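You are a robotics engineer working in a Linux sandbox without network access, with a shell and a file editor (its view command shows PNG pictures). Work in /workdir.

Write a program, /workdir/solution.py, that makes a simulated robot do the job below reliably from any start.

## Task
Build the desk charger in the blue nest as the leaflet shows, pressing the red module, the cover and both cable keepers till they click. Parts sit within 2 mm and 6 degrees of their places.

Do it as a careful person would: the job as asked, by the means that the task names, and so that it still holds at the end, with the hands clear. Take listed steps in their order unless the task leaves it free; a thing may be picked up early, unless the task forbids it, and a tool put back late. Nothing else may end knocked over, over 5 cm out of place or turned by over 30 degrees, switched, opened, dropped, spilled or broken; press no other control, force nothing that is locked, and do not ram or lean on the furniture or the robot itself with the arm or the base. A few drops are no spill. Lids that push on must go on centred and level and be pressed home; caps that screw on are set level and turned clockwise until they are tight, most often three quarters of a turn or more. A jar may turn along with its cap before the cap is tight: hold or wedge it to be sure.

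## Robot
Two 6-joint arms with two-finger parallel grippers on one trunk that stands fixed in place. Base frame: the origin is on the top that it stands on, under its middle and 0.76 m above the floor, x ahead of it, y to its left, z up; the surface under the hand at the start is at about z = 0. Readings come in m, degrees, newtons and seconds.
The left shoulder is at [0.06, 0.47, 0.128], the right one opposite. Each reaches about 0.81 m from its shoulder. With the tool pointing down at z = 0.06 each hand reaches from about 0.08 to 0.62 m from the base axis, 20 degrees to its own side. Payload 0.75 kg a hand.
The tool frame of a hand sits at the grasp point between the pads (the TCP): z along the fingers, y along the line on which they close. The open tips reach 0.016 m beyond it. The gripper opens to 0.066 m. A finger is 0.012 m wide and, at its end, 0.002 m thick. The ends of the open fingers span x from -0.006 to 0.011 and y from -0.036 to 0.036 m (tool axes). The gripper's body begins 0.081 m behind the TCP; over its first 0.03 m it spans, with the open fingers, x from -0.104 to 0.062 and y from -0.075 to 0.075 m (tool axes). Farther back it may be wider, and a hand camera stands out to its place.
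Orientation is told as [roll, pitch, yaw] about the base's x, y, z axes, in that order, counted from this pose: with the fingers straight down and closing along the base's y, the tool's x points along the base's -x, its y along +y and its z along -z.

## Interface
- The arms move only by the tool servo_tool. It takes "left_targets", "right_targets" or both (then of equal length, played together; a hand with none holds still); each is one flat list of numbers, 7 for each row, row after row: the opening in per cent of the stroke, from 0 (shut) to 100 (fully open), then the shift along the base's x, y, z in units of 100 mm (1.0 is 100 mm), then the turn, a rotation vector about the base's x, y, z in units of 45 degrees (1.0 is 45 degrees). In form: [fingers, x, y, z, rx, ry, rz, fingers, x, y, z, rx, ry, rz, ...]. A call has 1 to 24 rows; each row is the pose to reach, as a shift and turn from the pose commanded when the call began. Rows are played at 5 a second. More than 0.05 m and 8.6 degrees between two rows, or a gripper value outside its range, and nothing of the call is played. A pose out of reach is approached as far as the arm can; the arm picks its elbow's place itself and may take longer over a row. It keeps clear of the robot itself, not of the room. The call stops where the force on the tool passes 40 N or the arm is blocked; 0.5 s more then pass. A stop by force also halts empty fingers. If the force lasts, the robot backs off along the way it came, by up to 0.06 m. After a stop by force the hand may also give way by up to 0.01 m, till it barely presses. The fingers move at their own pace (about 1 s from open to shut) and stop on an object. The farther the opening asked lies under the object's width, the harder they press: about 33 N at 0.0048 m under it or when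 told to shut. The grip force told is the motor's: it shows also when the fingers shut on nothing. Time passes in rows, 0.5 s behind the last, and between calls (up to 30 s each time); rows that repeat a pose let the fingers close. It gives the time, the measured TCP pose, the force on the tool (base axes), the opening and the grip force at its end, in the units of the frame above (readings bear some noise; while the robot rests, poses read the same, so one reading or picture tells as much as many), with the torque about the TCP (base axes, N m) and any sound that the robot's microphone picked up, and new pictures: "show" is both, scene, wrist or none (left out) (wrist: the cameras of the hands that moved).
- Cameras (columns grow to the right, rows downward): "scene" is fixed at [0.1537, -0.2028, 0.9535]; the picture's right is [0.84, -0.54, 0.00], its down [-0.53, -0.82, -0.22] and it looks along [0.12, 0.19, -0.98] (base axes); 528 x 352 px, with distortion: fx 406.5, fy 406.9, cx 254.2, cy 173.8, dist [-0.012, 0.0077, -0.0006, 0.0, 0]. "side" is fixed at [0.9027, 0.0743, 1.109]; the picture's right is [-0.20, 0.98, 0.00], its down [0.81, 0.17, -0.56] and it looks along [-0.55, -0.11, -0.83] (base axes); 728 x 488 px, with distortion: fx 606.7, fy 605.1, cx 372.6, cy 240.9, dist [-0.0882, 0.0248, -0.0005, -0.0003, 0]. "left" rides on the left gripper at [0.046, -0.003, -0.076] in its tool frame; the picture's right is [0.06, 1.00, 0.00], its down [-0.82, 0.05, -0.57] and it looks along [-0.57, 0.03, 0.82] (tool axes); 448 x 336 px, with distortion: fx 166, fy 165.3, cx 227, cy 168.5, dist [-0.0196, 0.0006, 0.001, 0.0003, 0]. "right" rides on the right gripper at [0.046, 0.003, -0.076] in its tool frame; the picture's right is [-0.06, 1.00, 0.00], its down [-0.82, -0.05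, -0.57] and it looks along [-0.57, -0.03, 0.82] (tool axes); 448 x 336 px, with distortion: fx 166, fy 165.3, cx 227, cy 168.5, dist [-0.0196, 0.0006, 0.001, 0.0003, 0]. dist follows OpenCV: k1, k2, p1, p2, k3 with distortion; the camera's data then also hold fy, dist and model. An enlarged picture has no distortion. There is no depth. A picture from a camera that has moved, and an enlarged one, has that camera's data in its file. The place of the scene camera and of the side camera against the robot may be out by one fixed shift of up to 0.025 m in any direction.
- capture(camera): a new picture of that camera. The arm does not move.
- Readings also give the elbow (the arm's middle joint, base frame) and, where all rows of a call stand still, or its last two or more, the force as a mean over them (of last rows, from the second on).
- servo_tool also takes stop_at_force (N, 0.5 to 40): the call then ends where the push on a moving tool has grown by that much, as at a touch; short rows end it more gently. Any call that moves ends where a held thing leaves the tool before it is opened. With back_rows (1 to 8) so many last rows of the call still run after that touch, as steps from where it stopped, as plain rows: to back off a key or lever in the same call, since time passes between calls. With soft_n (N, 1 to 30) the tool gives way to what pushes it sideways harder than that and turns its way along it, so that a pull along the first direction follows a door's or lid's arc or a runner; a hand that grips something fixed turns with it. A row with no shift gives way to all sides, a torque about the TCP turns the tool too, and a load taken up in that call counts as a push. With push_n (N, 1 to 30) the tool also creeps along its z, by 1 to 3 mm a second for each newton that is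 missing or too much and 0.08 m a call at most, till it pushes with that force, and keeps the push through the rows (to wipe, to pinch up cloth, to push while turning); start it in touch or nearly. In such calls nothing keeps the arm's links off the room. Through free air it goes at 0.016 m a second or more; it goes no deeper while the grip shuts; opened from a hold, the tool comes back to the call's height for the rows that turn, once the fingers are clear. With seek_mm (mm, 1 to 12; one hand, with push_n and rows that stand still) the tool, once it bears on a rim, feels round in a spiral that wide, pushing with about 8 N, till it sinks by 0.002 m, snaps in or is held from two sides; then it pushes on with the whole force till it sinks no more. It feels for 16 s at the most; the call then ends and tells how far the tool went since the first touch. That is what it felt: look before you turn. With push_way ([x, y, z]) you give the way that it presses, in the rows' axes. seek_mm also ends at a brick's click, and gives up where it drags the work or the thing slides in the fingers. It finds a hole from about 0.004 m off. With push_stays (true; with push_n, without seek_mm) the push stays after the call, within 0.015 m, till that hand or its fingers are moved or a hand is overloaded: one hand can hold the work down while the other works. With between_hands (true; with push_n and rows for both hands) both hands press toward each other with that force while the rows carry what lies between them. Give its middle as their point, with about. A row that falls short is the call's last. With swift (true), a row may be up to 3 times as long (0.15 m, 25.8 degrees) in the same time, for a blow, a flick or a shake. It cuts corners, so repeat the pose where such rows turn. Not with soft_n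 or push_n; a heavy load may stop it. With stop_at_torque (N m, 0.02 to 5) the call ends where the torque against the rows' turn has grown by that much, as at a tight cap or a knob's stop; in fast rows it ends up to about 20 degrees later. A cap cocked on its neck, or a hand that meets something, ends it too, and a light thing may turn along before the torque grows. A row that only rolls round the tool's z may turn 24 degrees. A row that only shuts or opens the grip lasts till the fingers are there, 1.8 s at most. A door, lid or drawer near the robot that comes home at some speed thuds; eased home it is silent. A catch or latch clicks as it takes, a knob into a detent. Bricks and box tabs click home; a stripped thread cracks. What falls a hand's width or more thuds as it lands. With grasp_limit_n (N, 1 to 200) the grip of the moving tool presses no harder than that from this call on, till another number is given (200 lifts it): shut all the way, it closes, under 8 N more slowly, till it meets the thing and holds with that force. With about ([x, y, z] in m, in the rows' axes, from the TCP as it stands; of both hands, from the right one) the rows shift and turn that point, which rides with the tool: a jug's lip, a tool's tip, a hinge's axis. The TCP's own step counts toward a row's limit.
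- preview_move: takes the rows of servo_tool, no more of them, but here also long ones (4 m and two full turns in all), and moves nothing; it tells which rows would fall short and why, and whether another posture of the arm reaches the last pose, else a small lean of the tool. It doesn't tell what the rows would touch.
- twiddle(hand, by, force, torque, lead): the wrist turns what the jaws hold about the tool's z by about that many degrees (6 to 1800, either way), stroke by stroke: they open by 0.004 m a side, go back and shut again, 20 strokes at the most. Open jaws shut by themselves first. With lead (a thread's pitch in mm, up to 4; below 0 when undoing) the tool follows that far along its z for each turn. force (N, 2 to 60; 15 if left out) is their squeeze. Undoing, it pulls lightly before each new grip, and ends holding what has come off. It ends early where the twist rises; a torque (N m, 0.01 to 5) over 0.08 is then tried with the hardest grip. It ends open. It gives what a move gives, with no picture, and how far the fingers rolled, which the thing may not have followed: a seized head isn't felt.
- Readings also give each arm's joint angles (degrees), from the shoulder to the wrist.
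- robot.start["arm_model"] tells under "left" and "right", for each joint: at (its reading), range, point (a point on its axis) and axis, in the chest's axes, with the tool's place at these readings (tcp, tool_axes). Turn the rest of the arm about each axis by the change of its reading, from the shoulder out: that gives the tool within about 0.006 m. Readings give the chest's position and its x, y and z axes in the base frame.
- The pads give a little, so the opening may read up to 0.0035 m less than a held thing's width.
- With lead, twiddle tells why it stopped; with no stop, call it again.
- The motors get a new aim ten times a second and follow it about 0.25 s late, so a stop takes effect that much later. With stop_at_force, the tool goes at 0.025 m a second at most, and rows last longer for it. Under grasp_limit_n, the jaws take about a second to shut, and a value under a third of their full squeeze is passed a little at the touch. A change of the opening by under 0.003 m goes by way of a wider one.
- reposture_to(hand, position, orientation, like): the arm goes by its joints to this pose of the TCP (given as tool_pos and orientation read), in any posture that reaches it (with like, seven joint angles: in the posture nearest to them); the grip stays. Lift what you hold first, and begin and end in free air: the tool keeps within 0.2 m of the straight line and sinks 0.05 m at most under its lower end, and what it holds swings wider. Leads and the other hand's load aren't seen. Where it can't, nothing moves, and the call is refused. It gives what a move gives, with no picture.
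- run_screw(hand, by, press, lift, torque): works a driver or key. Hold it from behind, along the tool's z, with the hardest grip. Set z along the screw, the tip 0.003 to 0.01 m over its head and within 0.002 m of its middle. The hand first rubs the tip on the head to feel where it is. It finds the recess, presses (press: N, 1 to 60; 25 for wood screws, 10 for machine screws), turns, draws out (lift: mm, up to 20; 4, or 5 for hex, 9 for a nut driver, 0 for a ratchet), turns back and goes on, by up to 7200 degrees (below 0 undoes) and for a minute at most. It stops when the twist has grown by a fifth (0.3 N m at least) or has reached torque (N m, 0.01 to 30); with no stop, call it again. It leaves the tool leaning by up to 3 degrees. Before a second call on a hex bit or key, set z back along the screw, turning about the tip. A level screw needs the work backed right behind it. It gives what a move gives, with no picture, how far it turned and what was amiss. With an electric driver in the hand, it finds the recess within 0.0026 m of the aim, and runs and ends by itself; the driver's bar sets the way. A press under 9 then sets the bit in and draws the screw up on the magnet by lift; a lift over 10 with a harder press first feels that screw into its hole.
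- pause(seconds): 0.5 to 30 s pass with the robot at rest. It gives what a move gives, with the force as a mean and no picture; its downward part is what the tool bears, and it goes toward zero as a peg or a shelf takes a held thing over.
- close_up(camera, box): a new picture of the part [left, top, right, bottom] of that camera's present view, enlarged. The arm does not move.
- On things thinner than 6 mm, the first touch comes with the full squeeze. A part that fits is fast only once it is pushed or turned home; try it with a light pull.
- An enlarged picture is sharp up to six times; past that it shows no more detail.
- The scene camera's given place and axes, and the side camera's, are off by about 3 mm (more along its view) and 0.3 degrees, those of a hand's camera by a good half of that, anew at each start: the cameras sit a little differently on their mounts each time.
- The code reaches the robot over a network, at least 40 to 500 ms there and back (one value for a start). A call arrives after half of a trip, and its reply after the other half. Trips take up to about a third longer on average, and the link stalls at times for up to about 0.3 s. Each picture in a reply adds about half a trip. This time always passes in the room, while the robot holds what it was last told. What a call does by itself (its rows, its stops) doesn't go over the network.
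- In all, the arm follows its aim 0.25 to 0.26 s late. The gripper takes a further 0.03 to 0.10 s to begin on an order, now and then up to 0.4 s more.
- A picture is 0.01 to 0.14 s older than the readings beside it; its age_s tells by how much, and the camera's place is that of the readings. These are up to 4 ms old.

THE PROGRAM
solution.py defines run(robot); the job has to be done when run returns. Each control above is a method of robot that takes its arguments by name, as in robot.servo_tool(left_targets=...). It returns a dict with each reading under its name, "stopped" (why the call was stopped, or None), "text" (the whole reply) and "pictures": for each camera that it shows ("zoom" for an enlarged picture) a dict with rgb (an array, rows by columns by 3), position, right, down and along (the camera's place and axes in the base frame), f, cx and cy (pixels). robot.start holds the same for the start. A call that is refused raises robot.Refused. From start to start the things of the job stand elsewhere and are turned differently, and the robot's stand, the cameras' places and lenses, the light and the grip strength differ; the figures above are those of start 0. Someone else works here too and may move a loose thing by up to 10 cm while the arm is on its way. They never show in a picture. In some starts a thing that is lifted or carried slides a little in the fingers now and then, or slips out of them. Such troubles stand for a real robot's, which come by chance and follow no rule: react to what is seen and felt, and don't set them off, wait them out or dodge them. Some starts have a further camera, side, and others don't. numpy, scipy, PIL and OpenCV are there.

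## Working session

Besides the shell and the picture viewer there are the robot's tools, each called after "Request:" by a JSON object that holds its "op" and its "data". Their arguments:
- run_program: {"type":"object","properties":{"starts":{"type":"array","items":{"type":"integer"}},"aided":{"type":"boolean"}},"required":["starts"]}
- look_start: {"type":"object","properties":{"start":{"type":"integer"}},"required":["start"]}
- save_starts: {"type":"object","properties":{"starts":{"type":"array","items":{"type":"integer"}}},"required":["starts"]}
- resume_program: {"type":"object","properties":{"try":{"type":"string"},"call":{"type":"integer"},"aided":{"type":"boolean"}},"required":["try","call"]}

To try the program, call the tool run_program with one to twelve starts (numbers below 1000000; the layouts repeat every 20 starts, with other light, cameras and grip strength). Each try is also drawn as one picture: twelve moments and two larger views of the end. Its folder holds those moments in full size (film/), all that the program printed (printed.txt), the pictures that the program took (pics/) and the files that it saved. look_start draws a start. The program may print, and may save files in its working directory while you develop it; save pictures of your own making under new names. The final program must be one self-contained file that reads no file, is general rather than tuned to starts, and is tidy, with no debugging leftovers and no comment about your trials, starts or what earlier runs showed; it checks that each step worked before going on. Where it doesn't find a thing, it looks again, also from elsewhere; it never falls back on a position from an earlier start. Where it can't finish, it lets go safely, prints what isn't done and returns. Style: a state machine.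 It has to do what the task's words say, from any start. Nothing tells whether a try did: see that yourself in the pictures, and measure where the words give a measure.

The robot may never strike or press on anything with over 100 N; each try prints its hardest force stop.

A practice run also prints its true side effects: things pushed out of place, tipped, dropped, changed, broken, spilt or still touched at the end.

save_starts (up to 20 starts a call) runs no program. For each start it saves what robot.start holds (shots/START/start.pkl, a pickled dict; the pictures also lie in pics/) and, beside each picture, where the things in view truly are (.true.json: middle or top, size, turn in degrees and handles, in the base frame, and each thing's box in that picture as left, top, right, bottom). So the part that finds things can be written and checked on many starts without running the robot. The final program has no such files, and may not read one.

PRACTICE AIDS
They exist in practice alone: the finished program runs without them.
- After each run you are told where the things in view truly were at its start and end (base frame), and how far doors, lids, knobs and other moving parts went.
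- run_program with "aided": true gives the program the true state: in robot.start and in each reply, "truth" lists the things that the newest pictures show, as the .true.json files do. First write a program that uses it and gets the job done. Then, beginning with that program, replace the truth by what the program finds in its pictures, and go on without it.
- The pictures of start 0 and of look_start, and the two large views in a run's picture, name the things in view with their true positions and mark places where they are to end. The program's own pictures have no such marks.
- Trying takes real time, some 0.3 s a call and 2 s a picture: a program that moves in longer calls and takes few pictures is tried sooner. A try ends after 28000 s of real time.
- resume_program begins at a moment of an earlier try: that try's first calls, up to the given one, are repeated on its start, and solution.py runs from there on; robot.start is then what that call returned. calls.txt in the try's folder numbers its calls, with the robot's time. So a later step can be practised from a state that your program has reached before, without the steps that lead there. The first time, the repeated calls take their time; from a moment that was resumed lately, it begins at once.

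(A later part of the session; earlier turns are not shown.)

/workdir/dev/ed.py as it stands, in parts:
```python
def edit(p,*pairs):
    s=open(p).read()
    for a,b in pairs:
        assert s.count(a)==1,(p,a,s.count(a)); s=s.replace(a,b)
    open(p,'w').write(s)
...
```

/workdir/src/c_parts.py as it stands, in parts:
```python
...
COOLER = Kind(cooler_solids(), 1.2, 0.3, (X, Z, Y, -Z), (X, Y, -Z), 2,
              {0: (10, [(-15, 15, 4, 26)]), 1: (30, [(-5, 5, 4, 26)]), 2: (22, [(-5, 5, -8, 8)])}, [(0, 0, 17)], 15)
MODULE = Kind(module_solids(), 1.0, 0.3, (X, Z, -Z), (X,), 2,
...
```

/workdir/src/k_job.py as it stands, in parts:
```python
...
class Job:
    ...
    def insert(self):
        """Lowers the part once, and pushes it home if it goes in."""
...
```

```bash
cd /workdir; cat src/k_job.py
```

```text
# ---------------------------------------------------------------- the job

class Pecks:
    """Chooses where to try a hole next, from where the part has landed in vain."""

    GRID = np.stack(np.mgrid[-3:3.01:0.15, -3:3.01:0.15], -1)

    def __init__(self):
        self.odds, self.count = np.exp(-np.linalg.norm(self.GRID, axis=2) / 0.45), 0

    def aim(self):
        chance = cv2.GaussianBlur(self.odds, (0, 0), 3)
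        return np.r_[self.GRID[np.unravel_index(chance.argmax(), chance.shape)], 0]

    def missed(self, landing):
        self.count += 1
        self.odds *= 1 - 0.8 * np.exp(-(np.abs(self.GRID - landing[:2]).max(2) / 0.55) ** 4)


class Job:
    """The state machine. Each state is a method that returns the next one."""

    SQUEEZE, MOST_TROUBLES, MOST_PICKS = 28, 10, 14

    def __init__(self, robot):
        self.bench = Bench(robot)
        self.part = self.plan = self.origin = self.pecks = None
        self.troubles, self.picks = collections.Counter(), collections.Counter()
        self.spoilt, self.clicked, self.looks, self.reach, self.shaken = [], set(), 0, 14, False
        self.state = self.withdraw

    def run(self):
        while self.state:
            try:
                self.state = self.state()
            except Trouble as trouble:
                print(f'{self.step.name}: {trouble}')
                self.troubles[self.step.name] += 1
                self.state = self.after_trouble()

    def after_trouble(self):
        if self.state in (self.give_up, self.finish):
            return self.report
        if self.troubles[self.step.name] > self.MOST_TROUBLES:
            return self.give_up
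        return self.state if self.state in (self.withdraw, self.survey) else self.recover

    @property
    def left(self):
        return [step for step in STEPS if step.name not in self.bench.fitted]

    @property
    def step(self):
        return (self.left or STEPS[-1:])[0]

    def base(self, step):
        return self.bench.fitted.get(step.base, self.bench.nest)

    def seats(self, step):
        base = self.base(step)
        return [base.pose @ twin @ step.seat for twin in (NEST.twins if base.kind is NEST else [np.eye(4)])]

    def seat(self, step=None, part=None):
        """The part's seat, turned as near to the part as it may be."""
        step, part = step or self.step, part or self.part
        T = self.plan.goal if part.holder and self.plan.final else part.pose
        return min((twin_near(step.kind, seat, T) for seat in self.seats(step)), key=lambda seat: angle(seat @ inv(T)))

    def misfit(self, step=None, part=None):
        """The step from the seat to the part, in the seat's axes."""
        part = part or self.part
        seat, middle = self.seat(step, part), shift(*part.kind.model.middle)
        return both(seat).T @ gap(part.pose @ middle, seat @ middle)

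    def sits(self, step=None, part=None, high=0.0):
        """Whether the part is believed to be in its seat, or at most that much over it."""
        misfit, round_part = self.misfit(step, part), (part or self.part).kind is GUIDE
        misfit[2] -= np.clip(misfit[2], 0, high)
        return np.linalg.norm(misfit[:3]) < 1.8 and np.linalg.norm(misfit[3:6 - round_part]) < 5.5

    def tool_for(self, T):
        """The tool's pose that puts the held part at T."""
        return T @ inv(self.part.local)

    def withdraw(self):
        """Takes both arms out of the fixed cameras' view."""
        for arm in self.bench.arms:
            arm.anchor()
            if abs(arm.joints[0]) < 140:
                arm.follow([arm.joints - (0, 4, 0, 0, 0, 0), arm.folded(max(abs(arm.joints[0]), 50)), arm.folded(150)])
        return self.survey

    def survey(self):
        bench = self.bench
        camera = bench.overheads[self.troubles[self.step.name] % len(bench.overheads)]
        view = camera.panorama(bench.robot, WORK_AREA, 1.5)
        bench.find_fixtures(view)
        view = bench.balance(view)
        bench.use(bench.nearest_arm(bench.nest.middle))
        bench.scan(view)
        return self.find

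    def find(self):
        """Measures the next part with the hand's camera."""
        bench, step = self.bench, self.step
        rivals = [part for part in bench.loose() if part.kind is step.kind]
        if not rivals:
            return self.search
        self.part = part = self.part if self.part in rivals else rivals[0]
        place, reach, self.reach = part.middle, self.reach, 14
        bench.use(bench.nearest_arm(place))
        if not bench.locate(part, place, reach):
            bench.refuted.append((part.kind, place))
            bench.lose(part)
            return self.search
        self.looks = 0
        if self.sits(high=step.proud):
            return self.press if step.press and part not in self.clicked else self.accept
        return self.choose

    def search(self):
        """Looks for the next part from one more place."""
        bench, number = self.bench, self.looks
        self.looks += 1
        if number == 2:
            part = next(part for part in bench.missing if part.kind is self.step.kind)
            bench.enter(part, part.kind.resting(np.eye(3), bench.nest.middle, NEST_FLOOR), bench.nest)
            self.part, self.reach = part, 65
            return self.find
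        view = bench.overview(max(number - 2, 0) if number > 1 else 0)
        if view is None:
            self.looks = 0
            self.troubles[self.step.name] += 4
            raise Trouble('it is nowhere to be seen')
        if view.source in bench.overheads:
            bench.find_nest(view, 160)
        bench.scan(view)
        return self.find

    def choose(self):
        bench, part, step = self.bench, self.part, self.step

        def penalties(arm, tools):
            cost = np.full(len(tools), 0.0 if arm is bench.arm else 0.4)
            for tool in self.spoilt:
                cost += 1.5 * (np.linalg.norm(tools[:, :3, :3] - tool[:3, :3], axis=(1, 2)) < 0.5)
            return cost

        self.picks[step.name] += 1
        if self.picks[step.name] > self.MOST_PICKS:
            return self.give_up
        room = bench.room(without=part)
        for _ in range(4):  # a flat part may lie in one of the tray's shallow pockets
            self.plan = plan_transfer(bench.arms, part.kind, part.pose, self.seats(step), room, penalties)
            if self.plan:
                bench.use(self.plan.arm)
                return self.pick
            room.lower(1.2)
        raise Trouble('there is no way to take hold of it')

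    def pick(self):
        bench, part, plan = self.bench, self.part, self.plan
        arm, size = bench.arm, part.kind.model.size

        def above(height):
            tool = part.pose @ plan.grip
            return shift(*unit(Z - tool[2, 1] * tool[:3, 1]) * height) @ tool

        arm.opening = min(plan.width + PICK_SPARE, Arm.STROKE)
        bench.go(above(32))
        if not bench.track(bench.picture(part.middle, 1.1 * size + 12), part, sliding(2, 3)):
            raise Trouble('it is no longer where it was seen')
        self.origin = part.pose
        self.spoilt.append(above(0))
        arm.glide(above(16), 5)
        arm.settle(above(16), (1.5, 1.5, 3), 2)
        arm.glide(above(0), 3)
        arm.settle(above(0), (1.2, 1.2, 0.7), 3)
        arm.grip(0, grasp_limit_n=self.SQUEEZE)
        if not -4 < arm.width - plan.width < 2.5:
            arm.grip(plan.width + PICK_SPARE)
            raise Trouble('the fingers did not close on it as planned')
        bench.belief.hand(part, arm)
        self.clicked.discard(part)
        self.centre_in_pads(np.array([0.4, 2, 0.3, 4, 1.5, 4]))
        arm.glide(raised(arm.pose, 12), 4, free=False)
        arm.glide(raised(arm.pose, 22))
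        self.check_hold(bench.picture(part.middle, 1.1 * size + 10))
        self.spoilt.pop()
        return self.carry

    def centre_in_pads(self, slack):
        """Takes in that the pads have moved the part by about the slack, and hold it square between them."""
        part, belief = self.part, self.bench.belief
        belief.loosen([part], slack)
        closing = part.local[:3, :3] @ self.plan.grip[:3, 1]
        grip = self.plan.grip[:3, 3] + self.plan.grip[:3, :3] @ TIP
        R = aligning(closing, Y) @ part.local[:3, :3]
        square = pose(R, apply(part.local, grip) * (1, 0, 1) - R @ grip)
        belief.assume(part, Thing(None, np.eye(4), part.holder), part.holder.pose @ square, (ANY, 0.25, ANY, 1.5, ANY, 1.0))

    def holding(self):
        return bool(self.part and self.part.holder) and self.bench.arm.width > self.plan.width - 5

    def check_hold(self, view):
        if not self.holding():
            raise Trouble('it has slipped out of the fingers')
        if not self.bench.track(view, self.part, np.array([3, 0.2, 4, 1.5, 7, 1.5]), need=0.35):
            raise Trouble('it is not in the fingers as it should be')

    def carry(self):
        goal, self.pecks = self.seat() if self.plan.final else self.plan.goal, Pecks()
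        self.bench.go(self.tool_for(raised(goal, 26 + self.step.sink * self.plan.final)))
        return self.align if self.plan.final else self.put_down

    def put_down(self):
        bench, part, goal = self.bench, self.part, self.plan.goal
        try:
            self.check_hold(bench.picture(part.middle, 1.1 * part.kind.model.size + 10))
        except Trouble:
            if not self.holding():
                raise
        bench.arm.glide(self.tool_for(raised(goal, 4)), 5, free=False)
        bench.arm.glide(self.tool_for(raised(goal, -1)), 1.5, free=False)
        self.let_go(PICK_SPARE)
        self.reach = 18
        return self.review if self.shaken else self.find

    def let_go(self, spare):
        bench, arm = self.bench, self.bench.arm
        bench.belief.hand(self.part, None)
        arm.grip(self.plan.width + spare)
        arm.glide(raised(arm.pose, 12), 3, free=False)
        arm.glide(raised(arm.pose, 16))

    def look_at_seat(self, margin):
        """Measures the held part and the work in one picture, and tells if the work was seen."""
        model, seat = self.part.kind.model, self.seat()
        view = self.bench.picture((self.part.middle + apply(seat, model.middle)) / 2, max(0.9 * model.size, 45) + margin)
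        self.check_hold(view)
        return self.bench.track_work(view)

    def align(self):
        """Brings the part close over its seat. The cover hides that, so it is first held to either side."""
        arm, sink = self.bench.arm, self.step.sink
        for aside in (0, 50, -50) if self.step.kind is COVER else (0,):
            over = self.tool_for(self.seat() @ shift(0, aside, sink + 26))
            if np.linalg.norm(gap(over, arm.pose)[:3]) > 8 and np.isfinite(arm.strain(over)):
                arm.glide(over, 15)
            if not self.look_at_seat(85) and (aside or self.step.kind is not COVER):
                raise Trouble('its place is not where it was')
        if self.step.kind is COVER:
            arm.glide(self.tool_for(raised(self.seat(), sink + 20)), 10)
        arm.glide(self.tool_for(raised(self.seat(), sink + 4)), 5)
        if not self.look_at_seat(40) and self.step.kind is not COVER:
            raise Trouble('its place is not where it was')
        return self.insert

    def insert(self):
        """Lowers the part once, and pushes it home if it goes in."""
        bench, step, arm, pecks = self.bench, self.step, self.bench.arm, self.pecks
        clicks = bench.robot.clicks

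        def over_seat(height):
            return self.tool_for(self.seat() @ shift(*pecks.aim() + height * Z))

        arm.glide(over_seat(step.sink + 2.5), 2, free=False)
        arm.settle(over_seat(step.sink + 2.5), (0.6, 0.6, 1.5), 1)
        arm.glide(over_seat(step.sink - 3.5), 1, free=False)
        if not self.holding():
            raise Trouble('it has slipped out of the fingers')
        landing = self.misfit()
        entered = landing[2] < step.sink - 1.2 or bench.robot.clicks > clicks
        if entered:
            arm.glide(self.tool_for(raised(self.seat(), -1)), 1.5, free=False)
            for force in (4, 9, 15) if step.press else (3,):
                if bench.robot.clicks == clicks:
                    arm.bear_down(TIP, force)
        if step.press and bench.robot.clicks > clicks:
            self.clicked.add(self.part)
            self.let_go(SEAT_SPARE)
            return self.check
        pecks.missed(landing)
        if entered or pecks.count % 3 == 0:
            bench.belief.loosen([self.part], np.array([0.2, 0.1, 0.4, 0.5, 1, 0.5]))
            bench.shake_work()
            self.look_at_seat(40)
            if self.misfit()[2] < max(step.proud - 0.7, 1.2):
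                self.let_go(SEAT_SPARE)
                return self.check
        if pecks.count >= 24:
            self.spoilt.append(self.origin @ self.plan.grip)
            raise Trouble('it does not go in')
        if pecks.count % 6:
            return self.insert
        arm.glide(raised(arm.pose, 12), 3, free=False)
        return self.align

    def press(self):
        """Pushes the part with the shut fingers till it clicks."""
        bench, arm, part = self.bench, self.bench.arm, self.part
        self.picks[self.step.name] += 1
        point, clicks = apply(part.pose, self.step.press), bench.robot.clicks
        heading, leans = np.degrees(np.arctan2(*(point - arm.shoulder)[1::-1])), np.repeat((0, 8, 16, 24), 2)
        R = np.array([rot(Z * heading) @ rot(Y * -lean) @ rot(Z * (yaw_of(part.pose) - heading + 90 + 180 * k)) @ DOWN
                      for k, lean in enumerate(leans)])
        tools = pose(R, point - R @ TIP)
        tool = tools[(arm.strain(tools) + (leans / 16) ** 2 + np.abs(arm.aim(tools) - arm.joints)[:, 5] / 400).argmin()]
        arm.opening = 0
        bench.go(raised(tool, 15))
        arm.glide(raised(tool, 3), 4)
        arm.settle(raised(tool, 3), (0.6, 0.6, 1.5), 2)
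        arm.glide(raised(tool, -2), 1.5, free=False)
        for force in (5, 10, 16, 22, 28):
            if bench.robot.clicks > clicks or arm.bear_down(TIP, force):
                break
        if bench.robot.clicks > clicks:
            self.clicked.add(part)
        arm.glide(raised(tool, 8), 3, free=False)
        arm.opening = Arm.STROKE
        arm.glide(raised(tool, 30))
        self.measure()
        if not self.sits() or (part not in self.clicked and self.misfit()[2] > 0.7):
            return self.choose
        return self.accept

    def measure(self):
        """Measures the part against the work from two sides."""
        bench, part, views, seen = self.bench, self.part, [], []
        bench.belief.loosen([part], spread(0.7, 1.5))
        bench.shake_work()
        for _ in range(2):
            views.append(bench.view_of(part.middle, 125 + 0.4 * part.kind.model.size, max(part.kind.model.size, 50) + 35, views))
            if not bench.track_work(views[-1]):
                raise Trouble('the work is not where it was')
            seen.append(bench.track(views[-1], part, spread(1.5, 4), need=0.35))
        if not any(seen):
            raise Trouble('it is not where it was let go')

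    def check(self):
        step = self.step
        self.measure()
        if step.press and self.part not in self.clicked and self.sits(high=step.proud):
            return self.press
        if not self.sits():
            raise Trouble('it does not sit in its place')
        return self.accept

    def accept(self):
        bench, step = self.bench, self.step
        bench.belief.assume(self.part, self.base(step), self.seat(), (0.5, 0.5, 0.3, 0.5, 0.5, 10 if step.kind is GUIDE else 1))
        bench.fitted[step.name] = self.part
        self.part, self.spoilt = None, []
        return self.inspect if self.step.kind is COVER or not self.left else self.find

    def inspect(self):
        """Makes sure that the fitted parts which can be seen still sit in their places."""
        bench, views = self.bench, []
        shut = 'top cover' in bench.fitted
        doubtful = [step for step in STEPS if step.name in bench.fitted and (step.kind in (COVER, KEEPER) or not shut)]
        while doubtful and len(views) < 3:
            views.append(bench.view_of(bench.nest.middle + 20 * Z, 150, 140, views))
            if not bench.track_work(views[-1]):
                raise Trouble('the work is not where it was')
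            doubtful = [step for step in doubtful if not self.confirmed(views[-1], step)]
        for step in doubtful[:1]:
            print(f'{step.name}: it may have come loose')
            self.troubles[step.name] += 1
            if self.troubles[step.name] <= 3 and not any(other.base == step.name for other in STEPS if other.name in bench.fitted):
                self.part = bench.fitted.pop(step.name)
        return self.find if self.left else self.finish

    def confirmed(self, view, step):
        part = self.bench.fitted[step.name]
        self.bench.belief.loosen([part], spread(0.1, 0.3))
        return self.bench.track(view, part, need=0.3) and self.sits(step, part)

    def recover(self):
        """Lifts the hand clear; what it still holds goes back to where it came from."""
        bench, arm, part = self.bench, self.bench.arm, self.part
        self.shaken = True
        if part and part.holder and not self.holding():
            bench.belief.hand(part, None)
            part.local = part.kind.resting(part.local[:3, :3], part.middle, float(bench.room(without=part).height(part.middle)))
            self.reach = 45
        if arm.pose[2, 3] < 110:
            arm.glide(raised(arm.pose, 30), 4, free=False)
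        if self.holding():
            self.plan = self.plan._replace(goal=self.origin, final=False)
            return self.carry
        return self.review

    def review(self):
        """Finds the nest and the loose things anew."""
        bench = self.bench
        view = bench.overview(0)
        bench.find_nest(view, 160)
        bench.scan(view)
        bench.use(bench.nearest_arm(bench.nest.middle))
        bench.find_nest()
        self.shaken = False
        return self.inspect

    def give_up(self):
        if self.holding():
            self.bench.go(self.tool_for(raised(self.origin, 25)))
            self.bench.arm.glide(self.tool_for(self.origin), 3, free=False)
            self.let_go(PICK_SPARE)
        return self.finish

    def finish(self):
        for arm in self.bench.arms:
            self.bench.park(arm)
        return self.report

    def report(self):
        print('Not fitted: ' + ', '.join(step.name for step in self.left) if self.left else 'The charger is built.')


def run(robot):
    Job(robot).run()
```

```bash
cd /workdir; cat dev/harness.py dev/mk.py dev/rep.py dev/t_plan2.py dev/pecks.py dev/lg.sh dev/ed.py
```

```text
# ================= development harness (not part of the final program)
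import pickle, os, sys, time, io, json, traceback
from PIL import Image
np.set_printoptions(precision=2, suppress=True, linewidth=200)

LOGF = open('log.txt', 'w', buffering=1)
def log(*a): print(*a, file=LOGF)
_print = print
def print(*a, **k):
    _print(*a, **k)
    if 'file' not in k: _print('>>', *a, file=LOGF)
KINDS = {k: v for k, v in globals().items() if isinstance(v, Kind)}; KINDS.update(FP=FINGERS[1], FM=FINGERS[-1])
KNAME = {id(v): k for k, v in KINDS.items()}
def nm(t): return KNAME.get(id(t.kind), 'cam')
class Counted:
    def __init__(s, r): s.r, s.n, s.start, s.Refused, s.truth, s.pics, s.clock = r, 0, r.start, r.Refused, {}, 0, 0; s.see(r.start)
    def see(s, rep):
        s.clock = rep.get('clock', s.clock); s.last = rep
        names = {t['name'] for t in rep.get('truth', [])}
        for n in names: s.truth[n] = [t for t in rep['truth'] if t['name'] == n]
    def __getattr__(s, k):
        f = getattr(s.r, k)
        def g(**kw):
            rep = f(**kw); s.n += 1; s.see(rep)
            if rep.get('stopped'): log('   STOPPED', s.n, rep['stopped'])
            snd = {k: v for k, v in rep.items() if 'sound' in k or 'hear' in k}
            if snd: log('   SOUND', s.n, snd)
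            return rep
        return g
def overlay(view, thing, T, ok):
    if not hasattr(view, 'im'): return
    c = Contour(view, thing.kind.model, T, 1500)
    if len(c.index) > 5:
        c.lay(T); c.search(4)
        for p, v in zip(c.pixels, c.support()):
            x, y = int(round(p[0])), int(round(p[1]))
            if 0 <= x < view.im.shape[1] and 0 <= y < view.im.shape[0]: view.im[y, x] = ((0, 255, 255) if v > 0.35 else (255, 0, 255)) if ok else (255, 0, 0)
    Image.fromarray(view.im).save(view.name + 'o.png')
def wrap(cls, name):
    def deco(f):
        old = getattr(cls, name)
        def new(*a, **k): return f(old, *a, **k)
        new.__name__ = name
        setattr(cls, name, new)
    return deco
os.makedirs('v', exist_ok=True)
@wrap(Camera, 'close_up')
def _(old, cam, *a):
    p = old(cam, *a); ROBOT.pic = p; return p
@wrap(Bench, 'picture')
def _(old, b, point, field):
    v = old(b, point, field); v.name = 'v/%04d' % ROBOT.n; v.im = np.clip(ROBOT.pic['rgb'], 0, 255).astype(np.uint8); Image.fromarray(v.im).save(v.name + '.png')
    with open(v.name + '.pkl', 'wb') as f:
        pickle.dump(dict(f=v.f, centre=v.centre, camera=v.camera, tool=b.arm.pose, width=b.arm.width, side=b.arm.side, q=b.arm.joints,
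                         things=[(nm(t), t.pose, bool(t.holder), t in b.fitted.values()) for t in [b.tray, b.nest] + b.parts], truth=ROBOT.last.get('truth')), f)
    return v
SEEN = []
@wrap(Belief, 'sight')
def _(old, *a, **k):
    r = old(*a, **k); SEEN.append(r); return r
@wrap(Belief, 'surprise')
def _(old, *a):
    r = old(*a); Belief.last = r; return r
@wrap(Bench, 'track')
def _(old, b, view, thing, *a, **k):
    SEEN.clear(); Belief.last = -1
    before = thing.pose
    ok = old(b, view, thing, *a, **k)
    T = max(SEEN, key=lambda r: r[1])[0]
    log('   track', getattr(view, 'name', 'v/top')[2:], nm(thing), 'OK' if ok else 'NO', 'sup', np.array([r[1] for r in SEEN]), 'inn', gap(T, before), 'z %.1f' % Belief.last)
    overlay(view, thing, T, ok)
    return ok
@wrap(Bench, 'adopt')
def _(old, b, thing, views, seen):
    old(b, thing, views, seen); T = thing.pose; overlay(views[-1], thing, seen[-1].T, True)
    log('   adopt', views[-1].name[2:], nm(thing), thing.middle, 'yaw %.1f tilt %.1f' % (yaw_of(T), tilt_of(T)), 'sup', np.array([s.support for s in seen]), 'z', np.array([apply(s.T, thing.kind.model.middle)[2] for s in seen]))
@wrap(Arm, 'follow')
def _(old, arm, way, free=True, **k):
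    q0 = arm.joints; r = old(arm, way, free, **k)
    log('     mv', ROBOT.n, arm.side[0], 'free' if free else 'cont', 'to', arm.pose[:3, 3], 'miss', gap(arm.pose, arm.true_pose(np.array(way[-1])))[:3], 'F', arm.force, 'w %.1f' % arm.width)
    if not r: MOVES.write(json.dumps([arm.side, list(q0), list(way[-1]), list(arm.joints), list(arm.inverse(arm.command)), list(arm.friction), len(way), free, list(arm.force), list(ROBOT.last[arm.side + '_ft_torque'])]) + '\n')
    return r
MOVES = open('moves.txt', 'w', buffering=1)
@wrap(Job, 'misfit')
def _(old, job, *a):
    r = old(job, *a); log('   misfit', r); return r
@wrap(Job, 'choose')
def _(old, job):
    r = old(job); p = job.plan
    if r.__name__ != 'pick': return r
    log('   plan %.2f' % p.cost, p.arm.side, 'w', p.width, 'final' if p.final else 'stage', 'lean %.0f/%.0f' % (180 - tilt_of(job.part.pose @ p.grip), 180 - tilt_of(p.goal @ p.grip)), 'tip', apply(p.grip, TIP), 'goal', p.goal[:3, 3])
    return r
@wrap(Camera, 'panorama')
def _(old, cam, *a):
    v = old(cam, *a); ROBOT.pano = 'v/%04d' % ROBOT.n; Image.fromarray(np.clip(v.picture['rgb'], 0, 255).astype(np.uint8)).save(ROBOT.pano + 'p.jpg', quality=92); return v
@wrap(Bench, 'enter')
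def _(old, b, part, T, cam):
    old(b, part, T, cam); log('   enter', nm(part), part.middle.round(0), 'yaw %.0f tilt %.0f' % (yaw_of(T), tilt_of(T)))
@wrap(Bench, 'lose')
def _(old, b, part):
    old(b, part); log('   lose', nm(part), part.middle.round(0))
@wrap(Bench, 'find_nest')
def _(old, b, *a):
    T = b.nest.pose; old(b, *a); log('   nest', b.nest.middle, 'moved', gap(b.nest.pose, T))
@wrap(Arm, 'bear_down')
def _(old, arm, p, f):
    r = old(arm, p, f); log('   bear', f, arm.pose[:3, 3], 'F', arm.force); return r
def run(robot):
    global ROBOT
    ROBOT = Counted(robot)
    t0 = time.time()
    def spy(name):
        old = getattr(Job, name)
        def new(job):
            log('STATE', ROBOT.n, job.step.name, name, 't=%.0f real=%.0f' % (ROBOT.clock, time.time() - t0))
            if len(job.bench.fitted) >= CONFIG.get('until', 99) or time.time() - t0 > CONFIG.get('limit', 3000): return None
            return old(job)
        new.__name__ = name
        setattr(Job, name, new)
    for name in STATES: spy(name)
    for k in sorted(map(int, str(CONFIG.get('skip', '')).replace('_', ' ').split()), reverse=True): del STEPS[k]
    job = Job(ROBOT)
    try: job.run()
    except Exception: print(traceback.format_exc()[-900:])
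    print('END done', len(job.bench.fitted), 'calls', ROBOT.n, 't=%.0f real=%.0f cpu=%.0f' % (ROBOT.clock, time.time() - t0, time.process_time()))
STATES = 'survey find choose pick carry put_down align insert press check accept recover review finish give_up search inspect'.split()
# usage: mk.py [final] | key=value ...
import sys,glob,json
code=''.join(open(f).read() for f in sorted(glob.glob('/workdir/src/*.py')))
if sys.argv[1:]!=['final']:
    cfg={}
    for a in sys.argv[1:]:
        k,v=a.split('='); cfg[k]=int(v) if v.lstrip('-').isdigit() else v
    if 'resume' in cfg: cfg['resume']=glob.glob('/workdir/runs/'+cfg['resume'])[0]; print(cfg['resume'])
    code+='\nCONFIG = %r\n'%cfg+open('/workdir/dev/harness.py').read()
    if 'extra' in cfg: code+=open('/workdir/dev/'+cfg['extra']).read()
compile(code,'solution.py','exec'); open('/workdir/solution.py','w').write(code)
# offline replay helpers
import sys,re
sys.path.insert(0,'/workdir/dev')
from lab import *
exec(src())
np.set_printoptions(precision=2,suppress=True,linewidth=170)
KINDS={k:v for k,v in list(globals().items()) if isinstance(v,Kind)}
TRUE={'HOUSING':'lower housing','BOARD':'main board','GUIDE':'light guide','COOLER':'cooling block','MODULE':'control module','INLET':'mains inlet','ORANGE_PORT':'orange port block','BLUE_PORT':'blue port block','COVER':'top cover','KEEPER':'cable keeper','NEST':'assembly nest'}
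def load(run,n):
    f='/workdir/runs/%s/v/%04d'%(run,n); d=pickle.load(open(f+'.pkl','rb'))
    v=View(dict(rgb=np.array(Image.open(f+'.png').convert('RGB')).astype(np.float32),f=d['f'],cx=d['centre'][0],cy=d['centre'][1]),d['camera']); v.d=d; v.name=run[4:]+':%d'%n
    return v
def block(v,skip,fingers=True):
    d=v.d
    v.blockers=[(FINGERS[s].model,d['tool']@shift(0,s*d['width']/2,0)) for s in SIDES]*fingers
    v.blockers+=[(KINDS[n].model,T) for k,(n,T,*_) in enumerate(d['things']) if k!=skip and np.linalg.norm(T[:3,3]-d['things'][skip][1][:3,3])<(KINDS[n].model.size/2+70)]
def room_of(d,skip):
    th=[Thing(KINDS[n],T) for k,(n,T,h,_) in enumerate(d['things']) if k!=skip and not h]
    return Room(th[0],th[1:],np.zeros(Room.SHAPE,np.float32))
def truth_of(v,name,near):
    c=[t for t in v.d['truth'] or [] if t['name']==TRUE[name]]
    return min(c,key=lambda t:np.linalg.norm(np.array(t['centre'])*1000-near)) if c else None
def drawn(v,model,T,text=''):
    im=np.clip(v.picture['rgb'],0,255).astype(np.uint8).copy(); c=Contour(v,model,T,1500)
    if len(c.index)>5:
        c.lay(T); c.search(4)
        for p,s in zip(c.pixels,c.support()):
            x,y=int(round(p[0])),int(round(p[1]))
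            if 0<=x<im.shape[1] and 0<=y<im.shape[0]: im[y,x]=(0,255,255) if s>0.35 else (255,0,255)
    cv2.putText(im,v.name+' '+text,(3,12),0,0.42,(255,255,0)); return im
def locates(pat):
    for d in sorted(glob.glob('/workdir/runs/'+pat)):
        run=os.path.basename(d); first=None
        if not os.path.exists(d+'/log.txt'): continue
        for line in open(d+'/log.txt'):
            w=line.split()
            if line.startswith('STATE'): first=int(w[1]) if 'find' in w else None
            elif w[:1]==['track'] and first is not None and w[1].isdigit(): first=int(w[1])
            elif w[:1]==['adopt'] and first is not None:
                ns=[n for n in range(first+1,int(w[1])+1) if os.path.exists(d+'/v/%04d.pkl'%n)]
                mid=np.array([float(x) for x in re.search(r'\[(.*?)\]',line).group(1).split()])
                yield run,w[2],ns,mid
class FR:
    start=pickle.load(open('/workdir/shots/0/start.pkl','rb'))
def tiles_of(run,last):
    """the overhead tiles of the panorama that ended with call `last`"""
    d='/workdir/runs/'+run+'/pics/'; out=[]
    ns=sorted(int(os.path.basename(f).split('_')[0]) for f in glob.glob(d+'*_zoom.json'))
    groups=[]
    for n in ns:
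        e=json.load(open(d+'%03d_zoom.json'%n))
        if e['position'][2]>0.7:
            e['n']=n
            if groups and groups[-1][-1]['n']==n-1 and groups[-1][-1]['position']==e['position']: groups[-1].append(e)
            else: groups.append([e])
    g=min(groups,key=lambda g:abs(g[-1]['n']-last))
    for e in g: e['rgb']=np.array(Image.open(d+'%03d_zoom.png'%e['n']).convert('RGB')).astype(np.float32)
    return g
def bench_of(run,last=0):
    g=tiles_of(run,last); cam=Camera('scene',g[0],camera_pose(g[0]))
    b=Bench(FR); b.overheads=[cam]; b.belief.admit(cam,spread(15,.3))
    for a in b.arms: a.note(a.forward(a.folded(150)))
    return b,top_view(g,cam,WORK_AREA,1.5)
NM={id(v):k for k,v in KINDS.items()}
exec(open('/workdir/dev/rep.py').read())
A=[Arm(FR,s) for s in ('left','right')]
def layout(n):
    out,cl=pickle.load(open('/workdir/dev/lay%d.pkl'%n,'rb')); th=[]
    for name,T,t in out:
        k=KINDS[name]; mid=apply(T,k.model.middle)
        if t['tilt']<3 and tilt_of(T)>3:
            if tilt_of(T)>135: T=T@k.flips[0]
            T=pose(aligning(T[:3,2],Z)@T[:3,:3]); T=shift(*(mid-apply(T,k.model.middle)))@T
        th.append(Thing(k,T))
    return th,np.unpackbits(cl).reshape(Room.SHAPE).astype(np.float32)
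def chain(th,cl,part,seats):
    out=[]; T=part.pose
    for _ in range(5):
        room=Room(th[0],[t for t in th[1:] if t is not part],cl)
        for low in range(4):
            p=plan_transfer(A,part.kind,T,seats,room,lambda a,t:0)
            if p: break
            room.lower(1.2)
        if p is None: out.append('NONE'); break
        out.append('%.1f%s%d/%d'%(p.cost,p.arm.side[0],180-tilt_of(T@p.grip),180-tilt_of(p.goal@p.grip))+('z%d'%apply(p.grip,TIP)[2] if part.kind is MODULE else '')); T=p.goal
        if p.final: break
    return '>'.join(out)
if __name__=='__main__':
  which=sys.argv[1].split(',')
  for n in map(int,sys.argv[2:]):
    for twin in (0,1):
        th,cl=layout(n); base={'nest':th[1].pose@NEST.twins[twin]}; left=th[2:]; row=[]
        for st in STEPS:
            part=next(t for t in left if t.kind is st.kind); left.remove(part); seat=base[st.base]@st.seat
            if NM[id(st.kind)] in which or which==['all']: row.append(NM[id(st.kind)][:3]+' '+chain(th,cl,part,[seat]))
            part.local=base[st.name]=seat
        print(n,'nest %d,%d yaw %d'%(*th[1].middle[:2],yaw_of(base['nest'])),' | '.join(row),flush=True)
import sys,glob,re,os
pat,name=sys.argv[1],sys.argv[2]
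for d in sorted(glob.glob('/workdir/runs/'+pat)):
    if not os.path.exists(d+'/log.txt'): continue
    out=[];st=None;first=False
    for l in open(d+'/log.txt'):
        if l.startswith('STATE'):
            st=l; first=True
            if name in l and (' align ' in l): out.append('|')
            if name in l and (' pick ' in l): out.append('P')
            if name in l and (' press ' in l): out.append('PRESS')
        elif st and name in st and ' insert ' in st:
            if 'misfit' in l and first:
                v=[float(x) for x in re.search(r'\[(.*?)\]',l).group(1).split()]; out.append('(%.1f %.1f %.1f)'%tuple(v[:3])); first=False
            if 'SOUND' in l: out.append('SNAP')
    if out: print(os.path.basename(d)[:],' '.join(out))
#!/bin/bash
# lg.sh run from_call lines
awk -v n=$2 '/^STATE/ && $2>=n {c=1} c' /workdir/runs/$1/log.txt | grep -v "^left\|^right\|^chest" | sed -E 's/ +/ /g; s/\[ /[/g; s/ \]/]/g' | cut -c1-${4:-130} | head -${3:-40}
def edit(p,*pairs):
    s=open(p).read()
    for a,b in pairs:
        assert s.count(a)==1,(p,a,s.count(a)); s=s.replace(a,b)
    open(p,'w').write(s)
def between(p,a,b,new):
    s=open(p).read(); i=s.index(a); j=s.index(b,i) if b else len(s); open(p,'w').write(s[:i]+new+s[j:])
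```

```bash
cd /workdir; export OMP_NUM_THREADS=1 OPENBLAS_NUM_THREADS=1
python - <<'E'
import sys; sys.path.insert(0,'dev')
from ed import *
edit('src/c_parts.py',("2: (22, [(-5, 5, -8, 8)])}, [(0, 0, 17)], 15)","2: (22, [(-5, 5, -8, 8)])}, [(0, 0, 15)], 15)"))
E
(python dev/t_plan2.py all 0 14 7 13 16 4 18 > /tmp/plan_a.txt 2>&1 &) 
python dev/pecks.py '02*' 'top cover' | cut -c1-900; python dev/pecks.py '01[5-9]*' 'top cover' | cut -c1-500
```

```text
022_start2 P | P | P | P | P | P | P | P | P | P | P |
022_start6 P | P | (0.4 -0.8 6.2) P | (-0.6 -1.7 6.8) SNAP
023_start101 P | (0.2 -0.6 6.8) (1.2 0.1 6.7) (0.2 0.8 6.5) (0.8 -0.2 6.5) (0.2 -0.2 6.4) (0.4 -0.1 6.6) | (0.3 0.8 6.1) (-0.4 0.7 6.6) (0.6 0.1 6.5) (-1.7 -0.9 6.3) (-0.0 -0.2 6.6) (-1.2 0.2 6.7) | (-0.2 -1.0 6.3) (-0.7 -0.6 6.3) (-0.2 0.7 6.2) (2.2 -0.4 6.4) (1.9 -1.2 6.5) (0.6 -0.1 6.3) | (0.5 -0.3 6.0) (-1.7 0.4 6.1) (-0.3 -1.4 6.0) (-1.2 1.1 6.0) (1.1 -0.6 5.8) (-1.2 -0.0 6.2) P | (0.7 0.5 6.3) (1.2 0.4 6.4) (1.2 0.7 6.4) (0.3 0.8 6.3) (-0.1 -0.6 3.6) PRESS
023_start103 P | (-0.3 0.3 7.2) (0.0 0.6 4.1) SNAP
023_start105 P P P P P P P P P | (0.3 -0.0 6.5) (-0.5 -0.2 6.3) (-0.7 0.5 6.3) (-0.3 0.2 6.3) (0.0 -0.7 6.4) (0.6 0.4 6.5) | (-0.3 -0.3 6.5) (-0.7 -0.7 6.3) (0.1 -0.5 6.6) (-1.0 0.3 6.5) (-0.1 1.9 6.5) (0.9 -0.4 6.6) | (-0.9 0.7 6.2) (-1.3 0.6 6.2) (1.0 0.5 6.3) (0.1 -0.3 6.2) (1.0 1.1 6.2) (-0.5 0.4 6.4) | (-0.4 0.9 6.1) (0.8 -0.6 6.4) (0.3 -1.4 6.5) (-0.7 1.8 6.5) (1.2 0.7 6.6) (-0.8 -0.9 6.2) P | (-0.7 -0.6 5.7) (-0.5 -0.1 5.5) (-0.9 0.1 5.6) (-2.3 -0.4 5.9) (-0.4 -0.1 5.6) (-0.5 -0.5 5.4) | (-0.3 -0.6 5.7) (-0.7 -0.4 5.8) (-0.8 -0.4 5.7) (-0.1 0.5 5.8) (-0.8 0.2 4.5) PRESS P | (-8.5 -1.8 3.5)
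023_start108 P | (-1.3 -2.1 7.0) (-1.0 -1.7 2.3) SNAP
016_start9 P |
017_start9 | (1.5 2.0 8.8)
019_start1 P | SNAP (-0.7 -0.2 3.5) PRESS
019_start3 P |
019_start5 P | (-1.1 -1.3 6.6) SNAP PRESS
019_start9 P | (1.9 1.2 6.7) SNAP PRESS
```

```bash
cd /workdir; for p in 'mains inlet' 'orange' 'blue port' 'first cable' 'second cable' 'red module' 'cooling' 'light guide' 'main board' 'lower housing'; do echo "== $p"; python dev/pecks.py '02[23]*' "$p" | awk '{n=gsub(/\(/,"("); p=gsub(/P /,"P "); printf "%s:%d/%d ", substr($1,1,3) substr($1,10), n, p}'; echo; done
```

```text
== mains inlet
0222:1/1 0226:1/1 023101:1/1 023103:1/1 023105:2/1 023108:3/1 
== orange
0222:1/1 0226:1/1 023101:1/1 023103:33/2 023105:1/1 023108:1/1 
== blue port
0222:1/1 0226:1/1 023101:2/1 023103:3/2 023105:4/2 023108:1/1 
== first cable
0226:1/2 023101:1/2 023103:1/2 023108:1/1 
== second cable
023101:1/2 023103:1/4 023108:2/2 
== red module
0222:1/1 0226:1/1 023101:11/4 023103:1/2 023105:1/3 023108:2/2 
== cooling
0221:1/3 0222:1/2 0225:1/2 0226:1/3 023101:1/2 023103:1/4 023105:3/3 023108:2/2 
== light guide
0221:1/3 0222:1/1 0225:1/3 0226:1/3 023101:1/1 023103:1/1 023105:1/1 023108:4/3 
== main board
0221:1/1 0222:1/1 0225:1/1 0226:1/1 023101:1/1 023103:2/1 023105:1/1 023108:1/1 
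== lower housing
0221:1/1 0222:1/1 0225:1/1 0226:1/1 023100:1/1 023101:1/4 023103:1/1 023105:1/1 023108:1/1 023114:1/1 
```

```bash
cd /workdir; for r in 022_start6 019_start5 019_start9 023_start108 023_start103; do echo "=== $r"; grep -c "STATE.*port block insert" runs/$r/log.txt; awk '/^STATE/ {c=($0 ~ /top cover insert/)} c' runs/$r/log.txt | sed -E 's/ +/ /g; s/\[ /[/g; s/ \]/]/g' | cut -c1-125 | tail -22; done
```

```text
=== 022_start6
2
 mv 735 l cont to [188.78 124.56 65.] miss [0.35 -0.57 1.21] F [-0.1 -2. 6.2] w 57.4
 mv 736 l cont to [189.06 123.76 64.47] miss [0.62 -1.38 6.68] F [1.3 -1.8 18.] w 57.5
 misfit [-0.17 -1.56 5.8 -0.72 0.16 0.04]
 mv 737 l cont to [188.88 124.16 64.69] miss [0.45 -0.97 0.91] F [1.9 -2.1 6.6] w 57.5
 mv 738 l free to [188.68 124.56 64.69] miss [0.25 -0.57 0.9] F [0.3 -1.5 5.7] w 57.6
 mv 739 l cont to [189.28 123.76 64.79] miss [0.83 -1.38 7.] F [-1.9 8.9 16.5] w 57.7
 misfit [0.05 -1.58 6.11 -0.43 0.06 0.05]
 mv 740 l cont to [188.77 124.26 64.79] miss [0.34 -0.87 1.] F [-0.2 2.9 6.8] w 57.7
 mv 741 l free to [188.89 123.96 64.8] miss [0.46 -1.18 1.02] F [1.5 1.2 8.8] w 57.7
 mv 742 l cont to [189.18 123.56 64.59] miss [0.73 -1.58 6.8] F [1.1 -1. 14.8] w 57.7
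 misfit [-0.14 -1.71 5.91 -0.43 0.06 0.05]
 track 0743 COVER OK sup [0.81 0.81] inn [-0.16 0.12 0.4 0.56 0.64 -0.15] z 1.4
 track 0743 NEST OK sup [0.59 0.59] inn [0.49 0.18 -0. -0.37 -0.26 -0.08] z 1.0
 misfit [-0.26 -1.88 6.14 0.13 0.32 -0.04]
 mv 744 l cont to [187.86 127.1 60.98] miss [-0.47 1.89 -2.48] F [-0.3 3.1 2.5] w 57.7
 mv 745 l free to [187.87 126.59 61.49] miss [-0.47 1.39 -1.97] F [0.5 -2. 3.4] w 57.6
 SOUND 746 {'heard': 'snap'}
 mv 746 l cont to [188.16 126.1 58.] miss [-0.19 0.89 0.53] F [-0.3 1. 7.1] w 57.6
 misfit [0.35 1.09 -0.38 0.29 -0.29 0.1]
 mv 747 l cont to [188.25 126.11 57.99] miss [-0.17 1.03 0.62] F [-1.8 1.4 6.8] w 57.6
 mv 749 l cont to [187.81 128.96 65.84] miss [-1.24 2.67 -4.16] F [-1.8 7.9 -0.9] w 62.9
 mv 750 l free to [186.99 129.11 77.27] miss [-0.83 0.15 -4.57] F [0.1 -0.1 0.9] w 62.5
=== 019_start5
0
 bear [1.2 2.8 8.5]
 misfit [-1.45 -1.46 6.62 -0.13 0.51 -0.32]
 track 0096 HOUSING NO sup [0. 0.] inn [0. 0. 0. 0. 0. 0.] z -1.0
 track 0096 NEST OK sup [0.89 0.89] inn [0.03 0.13 -0.14 -0.57 0.57 -0.01] z 2.9
 track 0096 COVER OK sup [0.87 0.87] inn [-0.07 -0.07 0.14 -0.15 0.15 0.] z 0.9
 misfit [-1.68 -2.05 6.59 -0.13 0.39 -0.31]
 mv 97 r cont to [188.3 -105.61 64.49] miss [1.07 -0.07 0.14] F [0. -2.3 -1.3] w 57.6
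 mv 98 r free to [188.3 -105.31 64.57] miss [1.07 0.22 0.22] F [0.9 2.1 0.] w 57.6
 mv 99 r free to [187.19 -106.5 63.5] miss [-0.03 -0.97 -0.85] F [-0.7 -2.8 -1.1] w 57.6
 SOUND 100 {'heard': 'snap'}
 mv 100 r cont to [187.2 -105.7 59.9] miss [-0.03 -0.17 2.05] F [-0.4 -0.6 4.3] w 57.6
 misfit [0.18 -0.02 4.26 -0.15 -0.01 -0.12]
 mv 101 r cont to [187.11 -105.61 59.8] miss [-0.12 -0.07 5.15] F [0. -0.5 8.5] w 57.6
 misfit [0.1 -0.08 4.15 0.05 0.08 -0.12]
 bear [-0.2 -0.3 7.7]
 misfit [0.23 -0.13 4.24 0.05 0.08 -0.12]
 track 0103 HOUSING OK sup [0.82 0.82] inn [-0.03 -0.08 -0.01 -0.01 -0.01 0.11] z 0.2
 track 0103 NEST OK sup [0.84 0.87] inn [-0.02 -0.41 -0.07 0.06 0.89 -0.02] z 1.9
 track 0103 COVER OK sup [0.81 0.81] inn [0.07 -0.02 0.25 -0.05 -0.14 0.14] z 1.5
 misfit [0.13 -0.34 3.97 0.2 -0.02 -0.03]
 mv 105 r cont to [187.57 -104.73 72.48] miss [-0.01 0.39 0.44] F [0.3 0.5 -1.6] w 62.7
 mv 106 r free to [187.66 -104.44 90.78] miss [0.09 0.29 2.3] F [-0.5 -1.9 -0.3] w 62.7
=== 019_start9
0
STATE 74 top cover insert t=136 real=133
 mv 75 l free to [184.53 46.44 61.82] miss [1.57 -1.82 0.45] F [2.8 -6.3 -0.3] w 57.6
 mv 76 l free to [183.43 46.74 61.91] miss [0.47 -1.52 0.55] F [0.9 -2.1 0.] w 57.6
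 mv 77 l free to [184.14 47.54 62.21] miss [1.18 -0.71 0.85] F [-0.3 3.2 -1.] w 57.6
 mv 78 l cont to [184.22 46.64 59.33] miss [1.26 -1.62 4.47] F [-0.2 0.2 3.4] w 57.6
 misfit [1.85 1.18 6.65 0.17 -0.52 -0.11]
 SOUND 79 {'heard': 'snap'}
 bear [-1.4 2.2 2.9]
 misfit [2.27 0.19 4.64 -0.03 -0.53 0.09]
 track 0080 HOUSING OK sup [0.84 0.93] inn [-2.46 -0.6 0.92 0.57 0.23 0.34] z 6.3
 track 0080 NEST OK sup [0.89 0.89] inn [0.03 -0.64 -0.36 0.16 -0.2 0.01] z 1.2
 track 0080 COVER OK sup [0.86 0.86] inn [0.16 0.11 0.22 0.6 -0.17 0.18] z 2.5
 misfit [1.78 3.77 3.97 0.11 -0.46 -0.2]
 mv 82 l cont to [185.34 42.48 68.82] miss [1.41 -2.62 0.02] F [1.9 -6.2 0.3] w 62.4
 mv 83 l free to [185.47 41.67 86.04] miss [0.13 -0.82 1.22] F [0.6 -4.2 1.4] w 62.4
=== 023_start108
2
STATE 482 top cover insert t=894 real=1456
 mv 483 l cont to [181.28 88.27 64.54] miss [-1.1 0.63 -0.69] F [-1.7 5.1 -1.9] w 57.8
 mv 484 l free to [182.08 86.69 66.02] miss [-0.29 -0.96 0.79] F [1.2 -1.8 -0.6] w 57.8
 mv 485 l cont to [181.89 85.37 63.09] miss [-0.51 -2.33 3.86] F [2.4 -5.5 5.6] w 57.8
 misfit [-1.29 -2.06 6.97 -0.42 0.06 -0.1]
STATE 485 top cover insert t=899 real=1462
 mv 486 l cont to [181.88 85.79 67.3] miss [-0.5 -1.86 2.07] F [0.9 -4.9 0.7] w 57.8
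 mv 487 l free to [181.68 88.08 64.24] miss [-0.7 0.43 -0.99] F [0.3 0.6 -0.9] w 57.8
 mv 488 l cont to [182.08 85.75 58.39] miss [-0.31 -1.95 -0.84] F [2.9 -9.3 0.8] w 57.8
 misfit [-1. -1.74 2.27 -0.12 0.07 0.]
 SOUND 489 {'heard': 'snap'}
 mv 489 l cont to [182.28 86.25 56.37] miss [-0.12 -1.49 1.24] F [-1.7 4.2 -0.6] w 57.8
 mv 491 l cont to [182.26 87.91 70.71] miss [-0.92 1.34 2.16] F [-2.1 6.9 -0.6] w 62.7
 mv 492 l free to [181.94 87.9 88.79] miss [-0.32 -0.02 2.08] F [-1.2 4.1 -1.4] w 62.7
=== 023_start103
36
STATE 580 top cover insert t=1101 real=1745
 mv 581 r cont to [171.58 -96.4 73.] miss [0.07 -1.99 -0.7] F [-2.1 -5.8 -1.7] w 57.3
 mv 582 r free to [171.48 -96.5 72.8] miss [-0.03 -2.08 -0.9] F [0.2 -1.5 -2.5] w 57.3
 mv 583 r cont to [171.32 -94.01 71.79] miss [-0.21 0.39 4.09] F [-3.2 -8.6 2.2] w 57.3
 misfit [-0.31 0.35 7.19 0.11 -0.05 0.01]
STATE 583 top cover insert t=1107 real=1754
 mv 584 r cont to [173.11 -92.81 74.99] miss [1.51 1.8 1.29] F [1.4 5.2 -0.4] w 57.3
 mv 585 r free to [172.02 -92. 74.99] miss [0.42 2.61 1.29] F [1.7 3.5 -0.7] w 57.3
 mv 586 r cont to [171.72 -93.92 68.7] miss [0.11 0.68 1.] F [1.1 7.7 1.5] w 57.3
 misfit [0.01 0.62 4.1 0.22 0.03 -0.19]
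 mv 587 r cont to [171.73 -93.72 68.3] miss [0.2 0.68 4.7] F [0.8 1.6 7.4] w 57.3
 bear 4 [171.43 -94.53 65.9] F [0.6 1.5 5.5]
 SOUND 589 {'heard': 'snap'}
 bear 9 [171.63 -94.73 64.91] F [0.2 0.4 11.6]
 mv 591 r cont to [171.78 -95.93 71.] miss [1.08 1.21 0.06] F [2. 5.2 -0.1] w 63.7
 mv 592 r free to [171.94 -95.9 88.26] miss [0.16 0.03 1.26] F [0.8 -3. -1.] w 63.7
```

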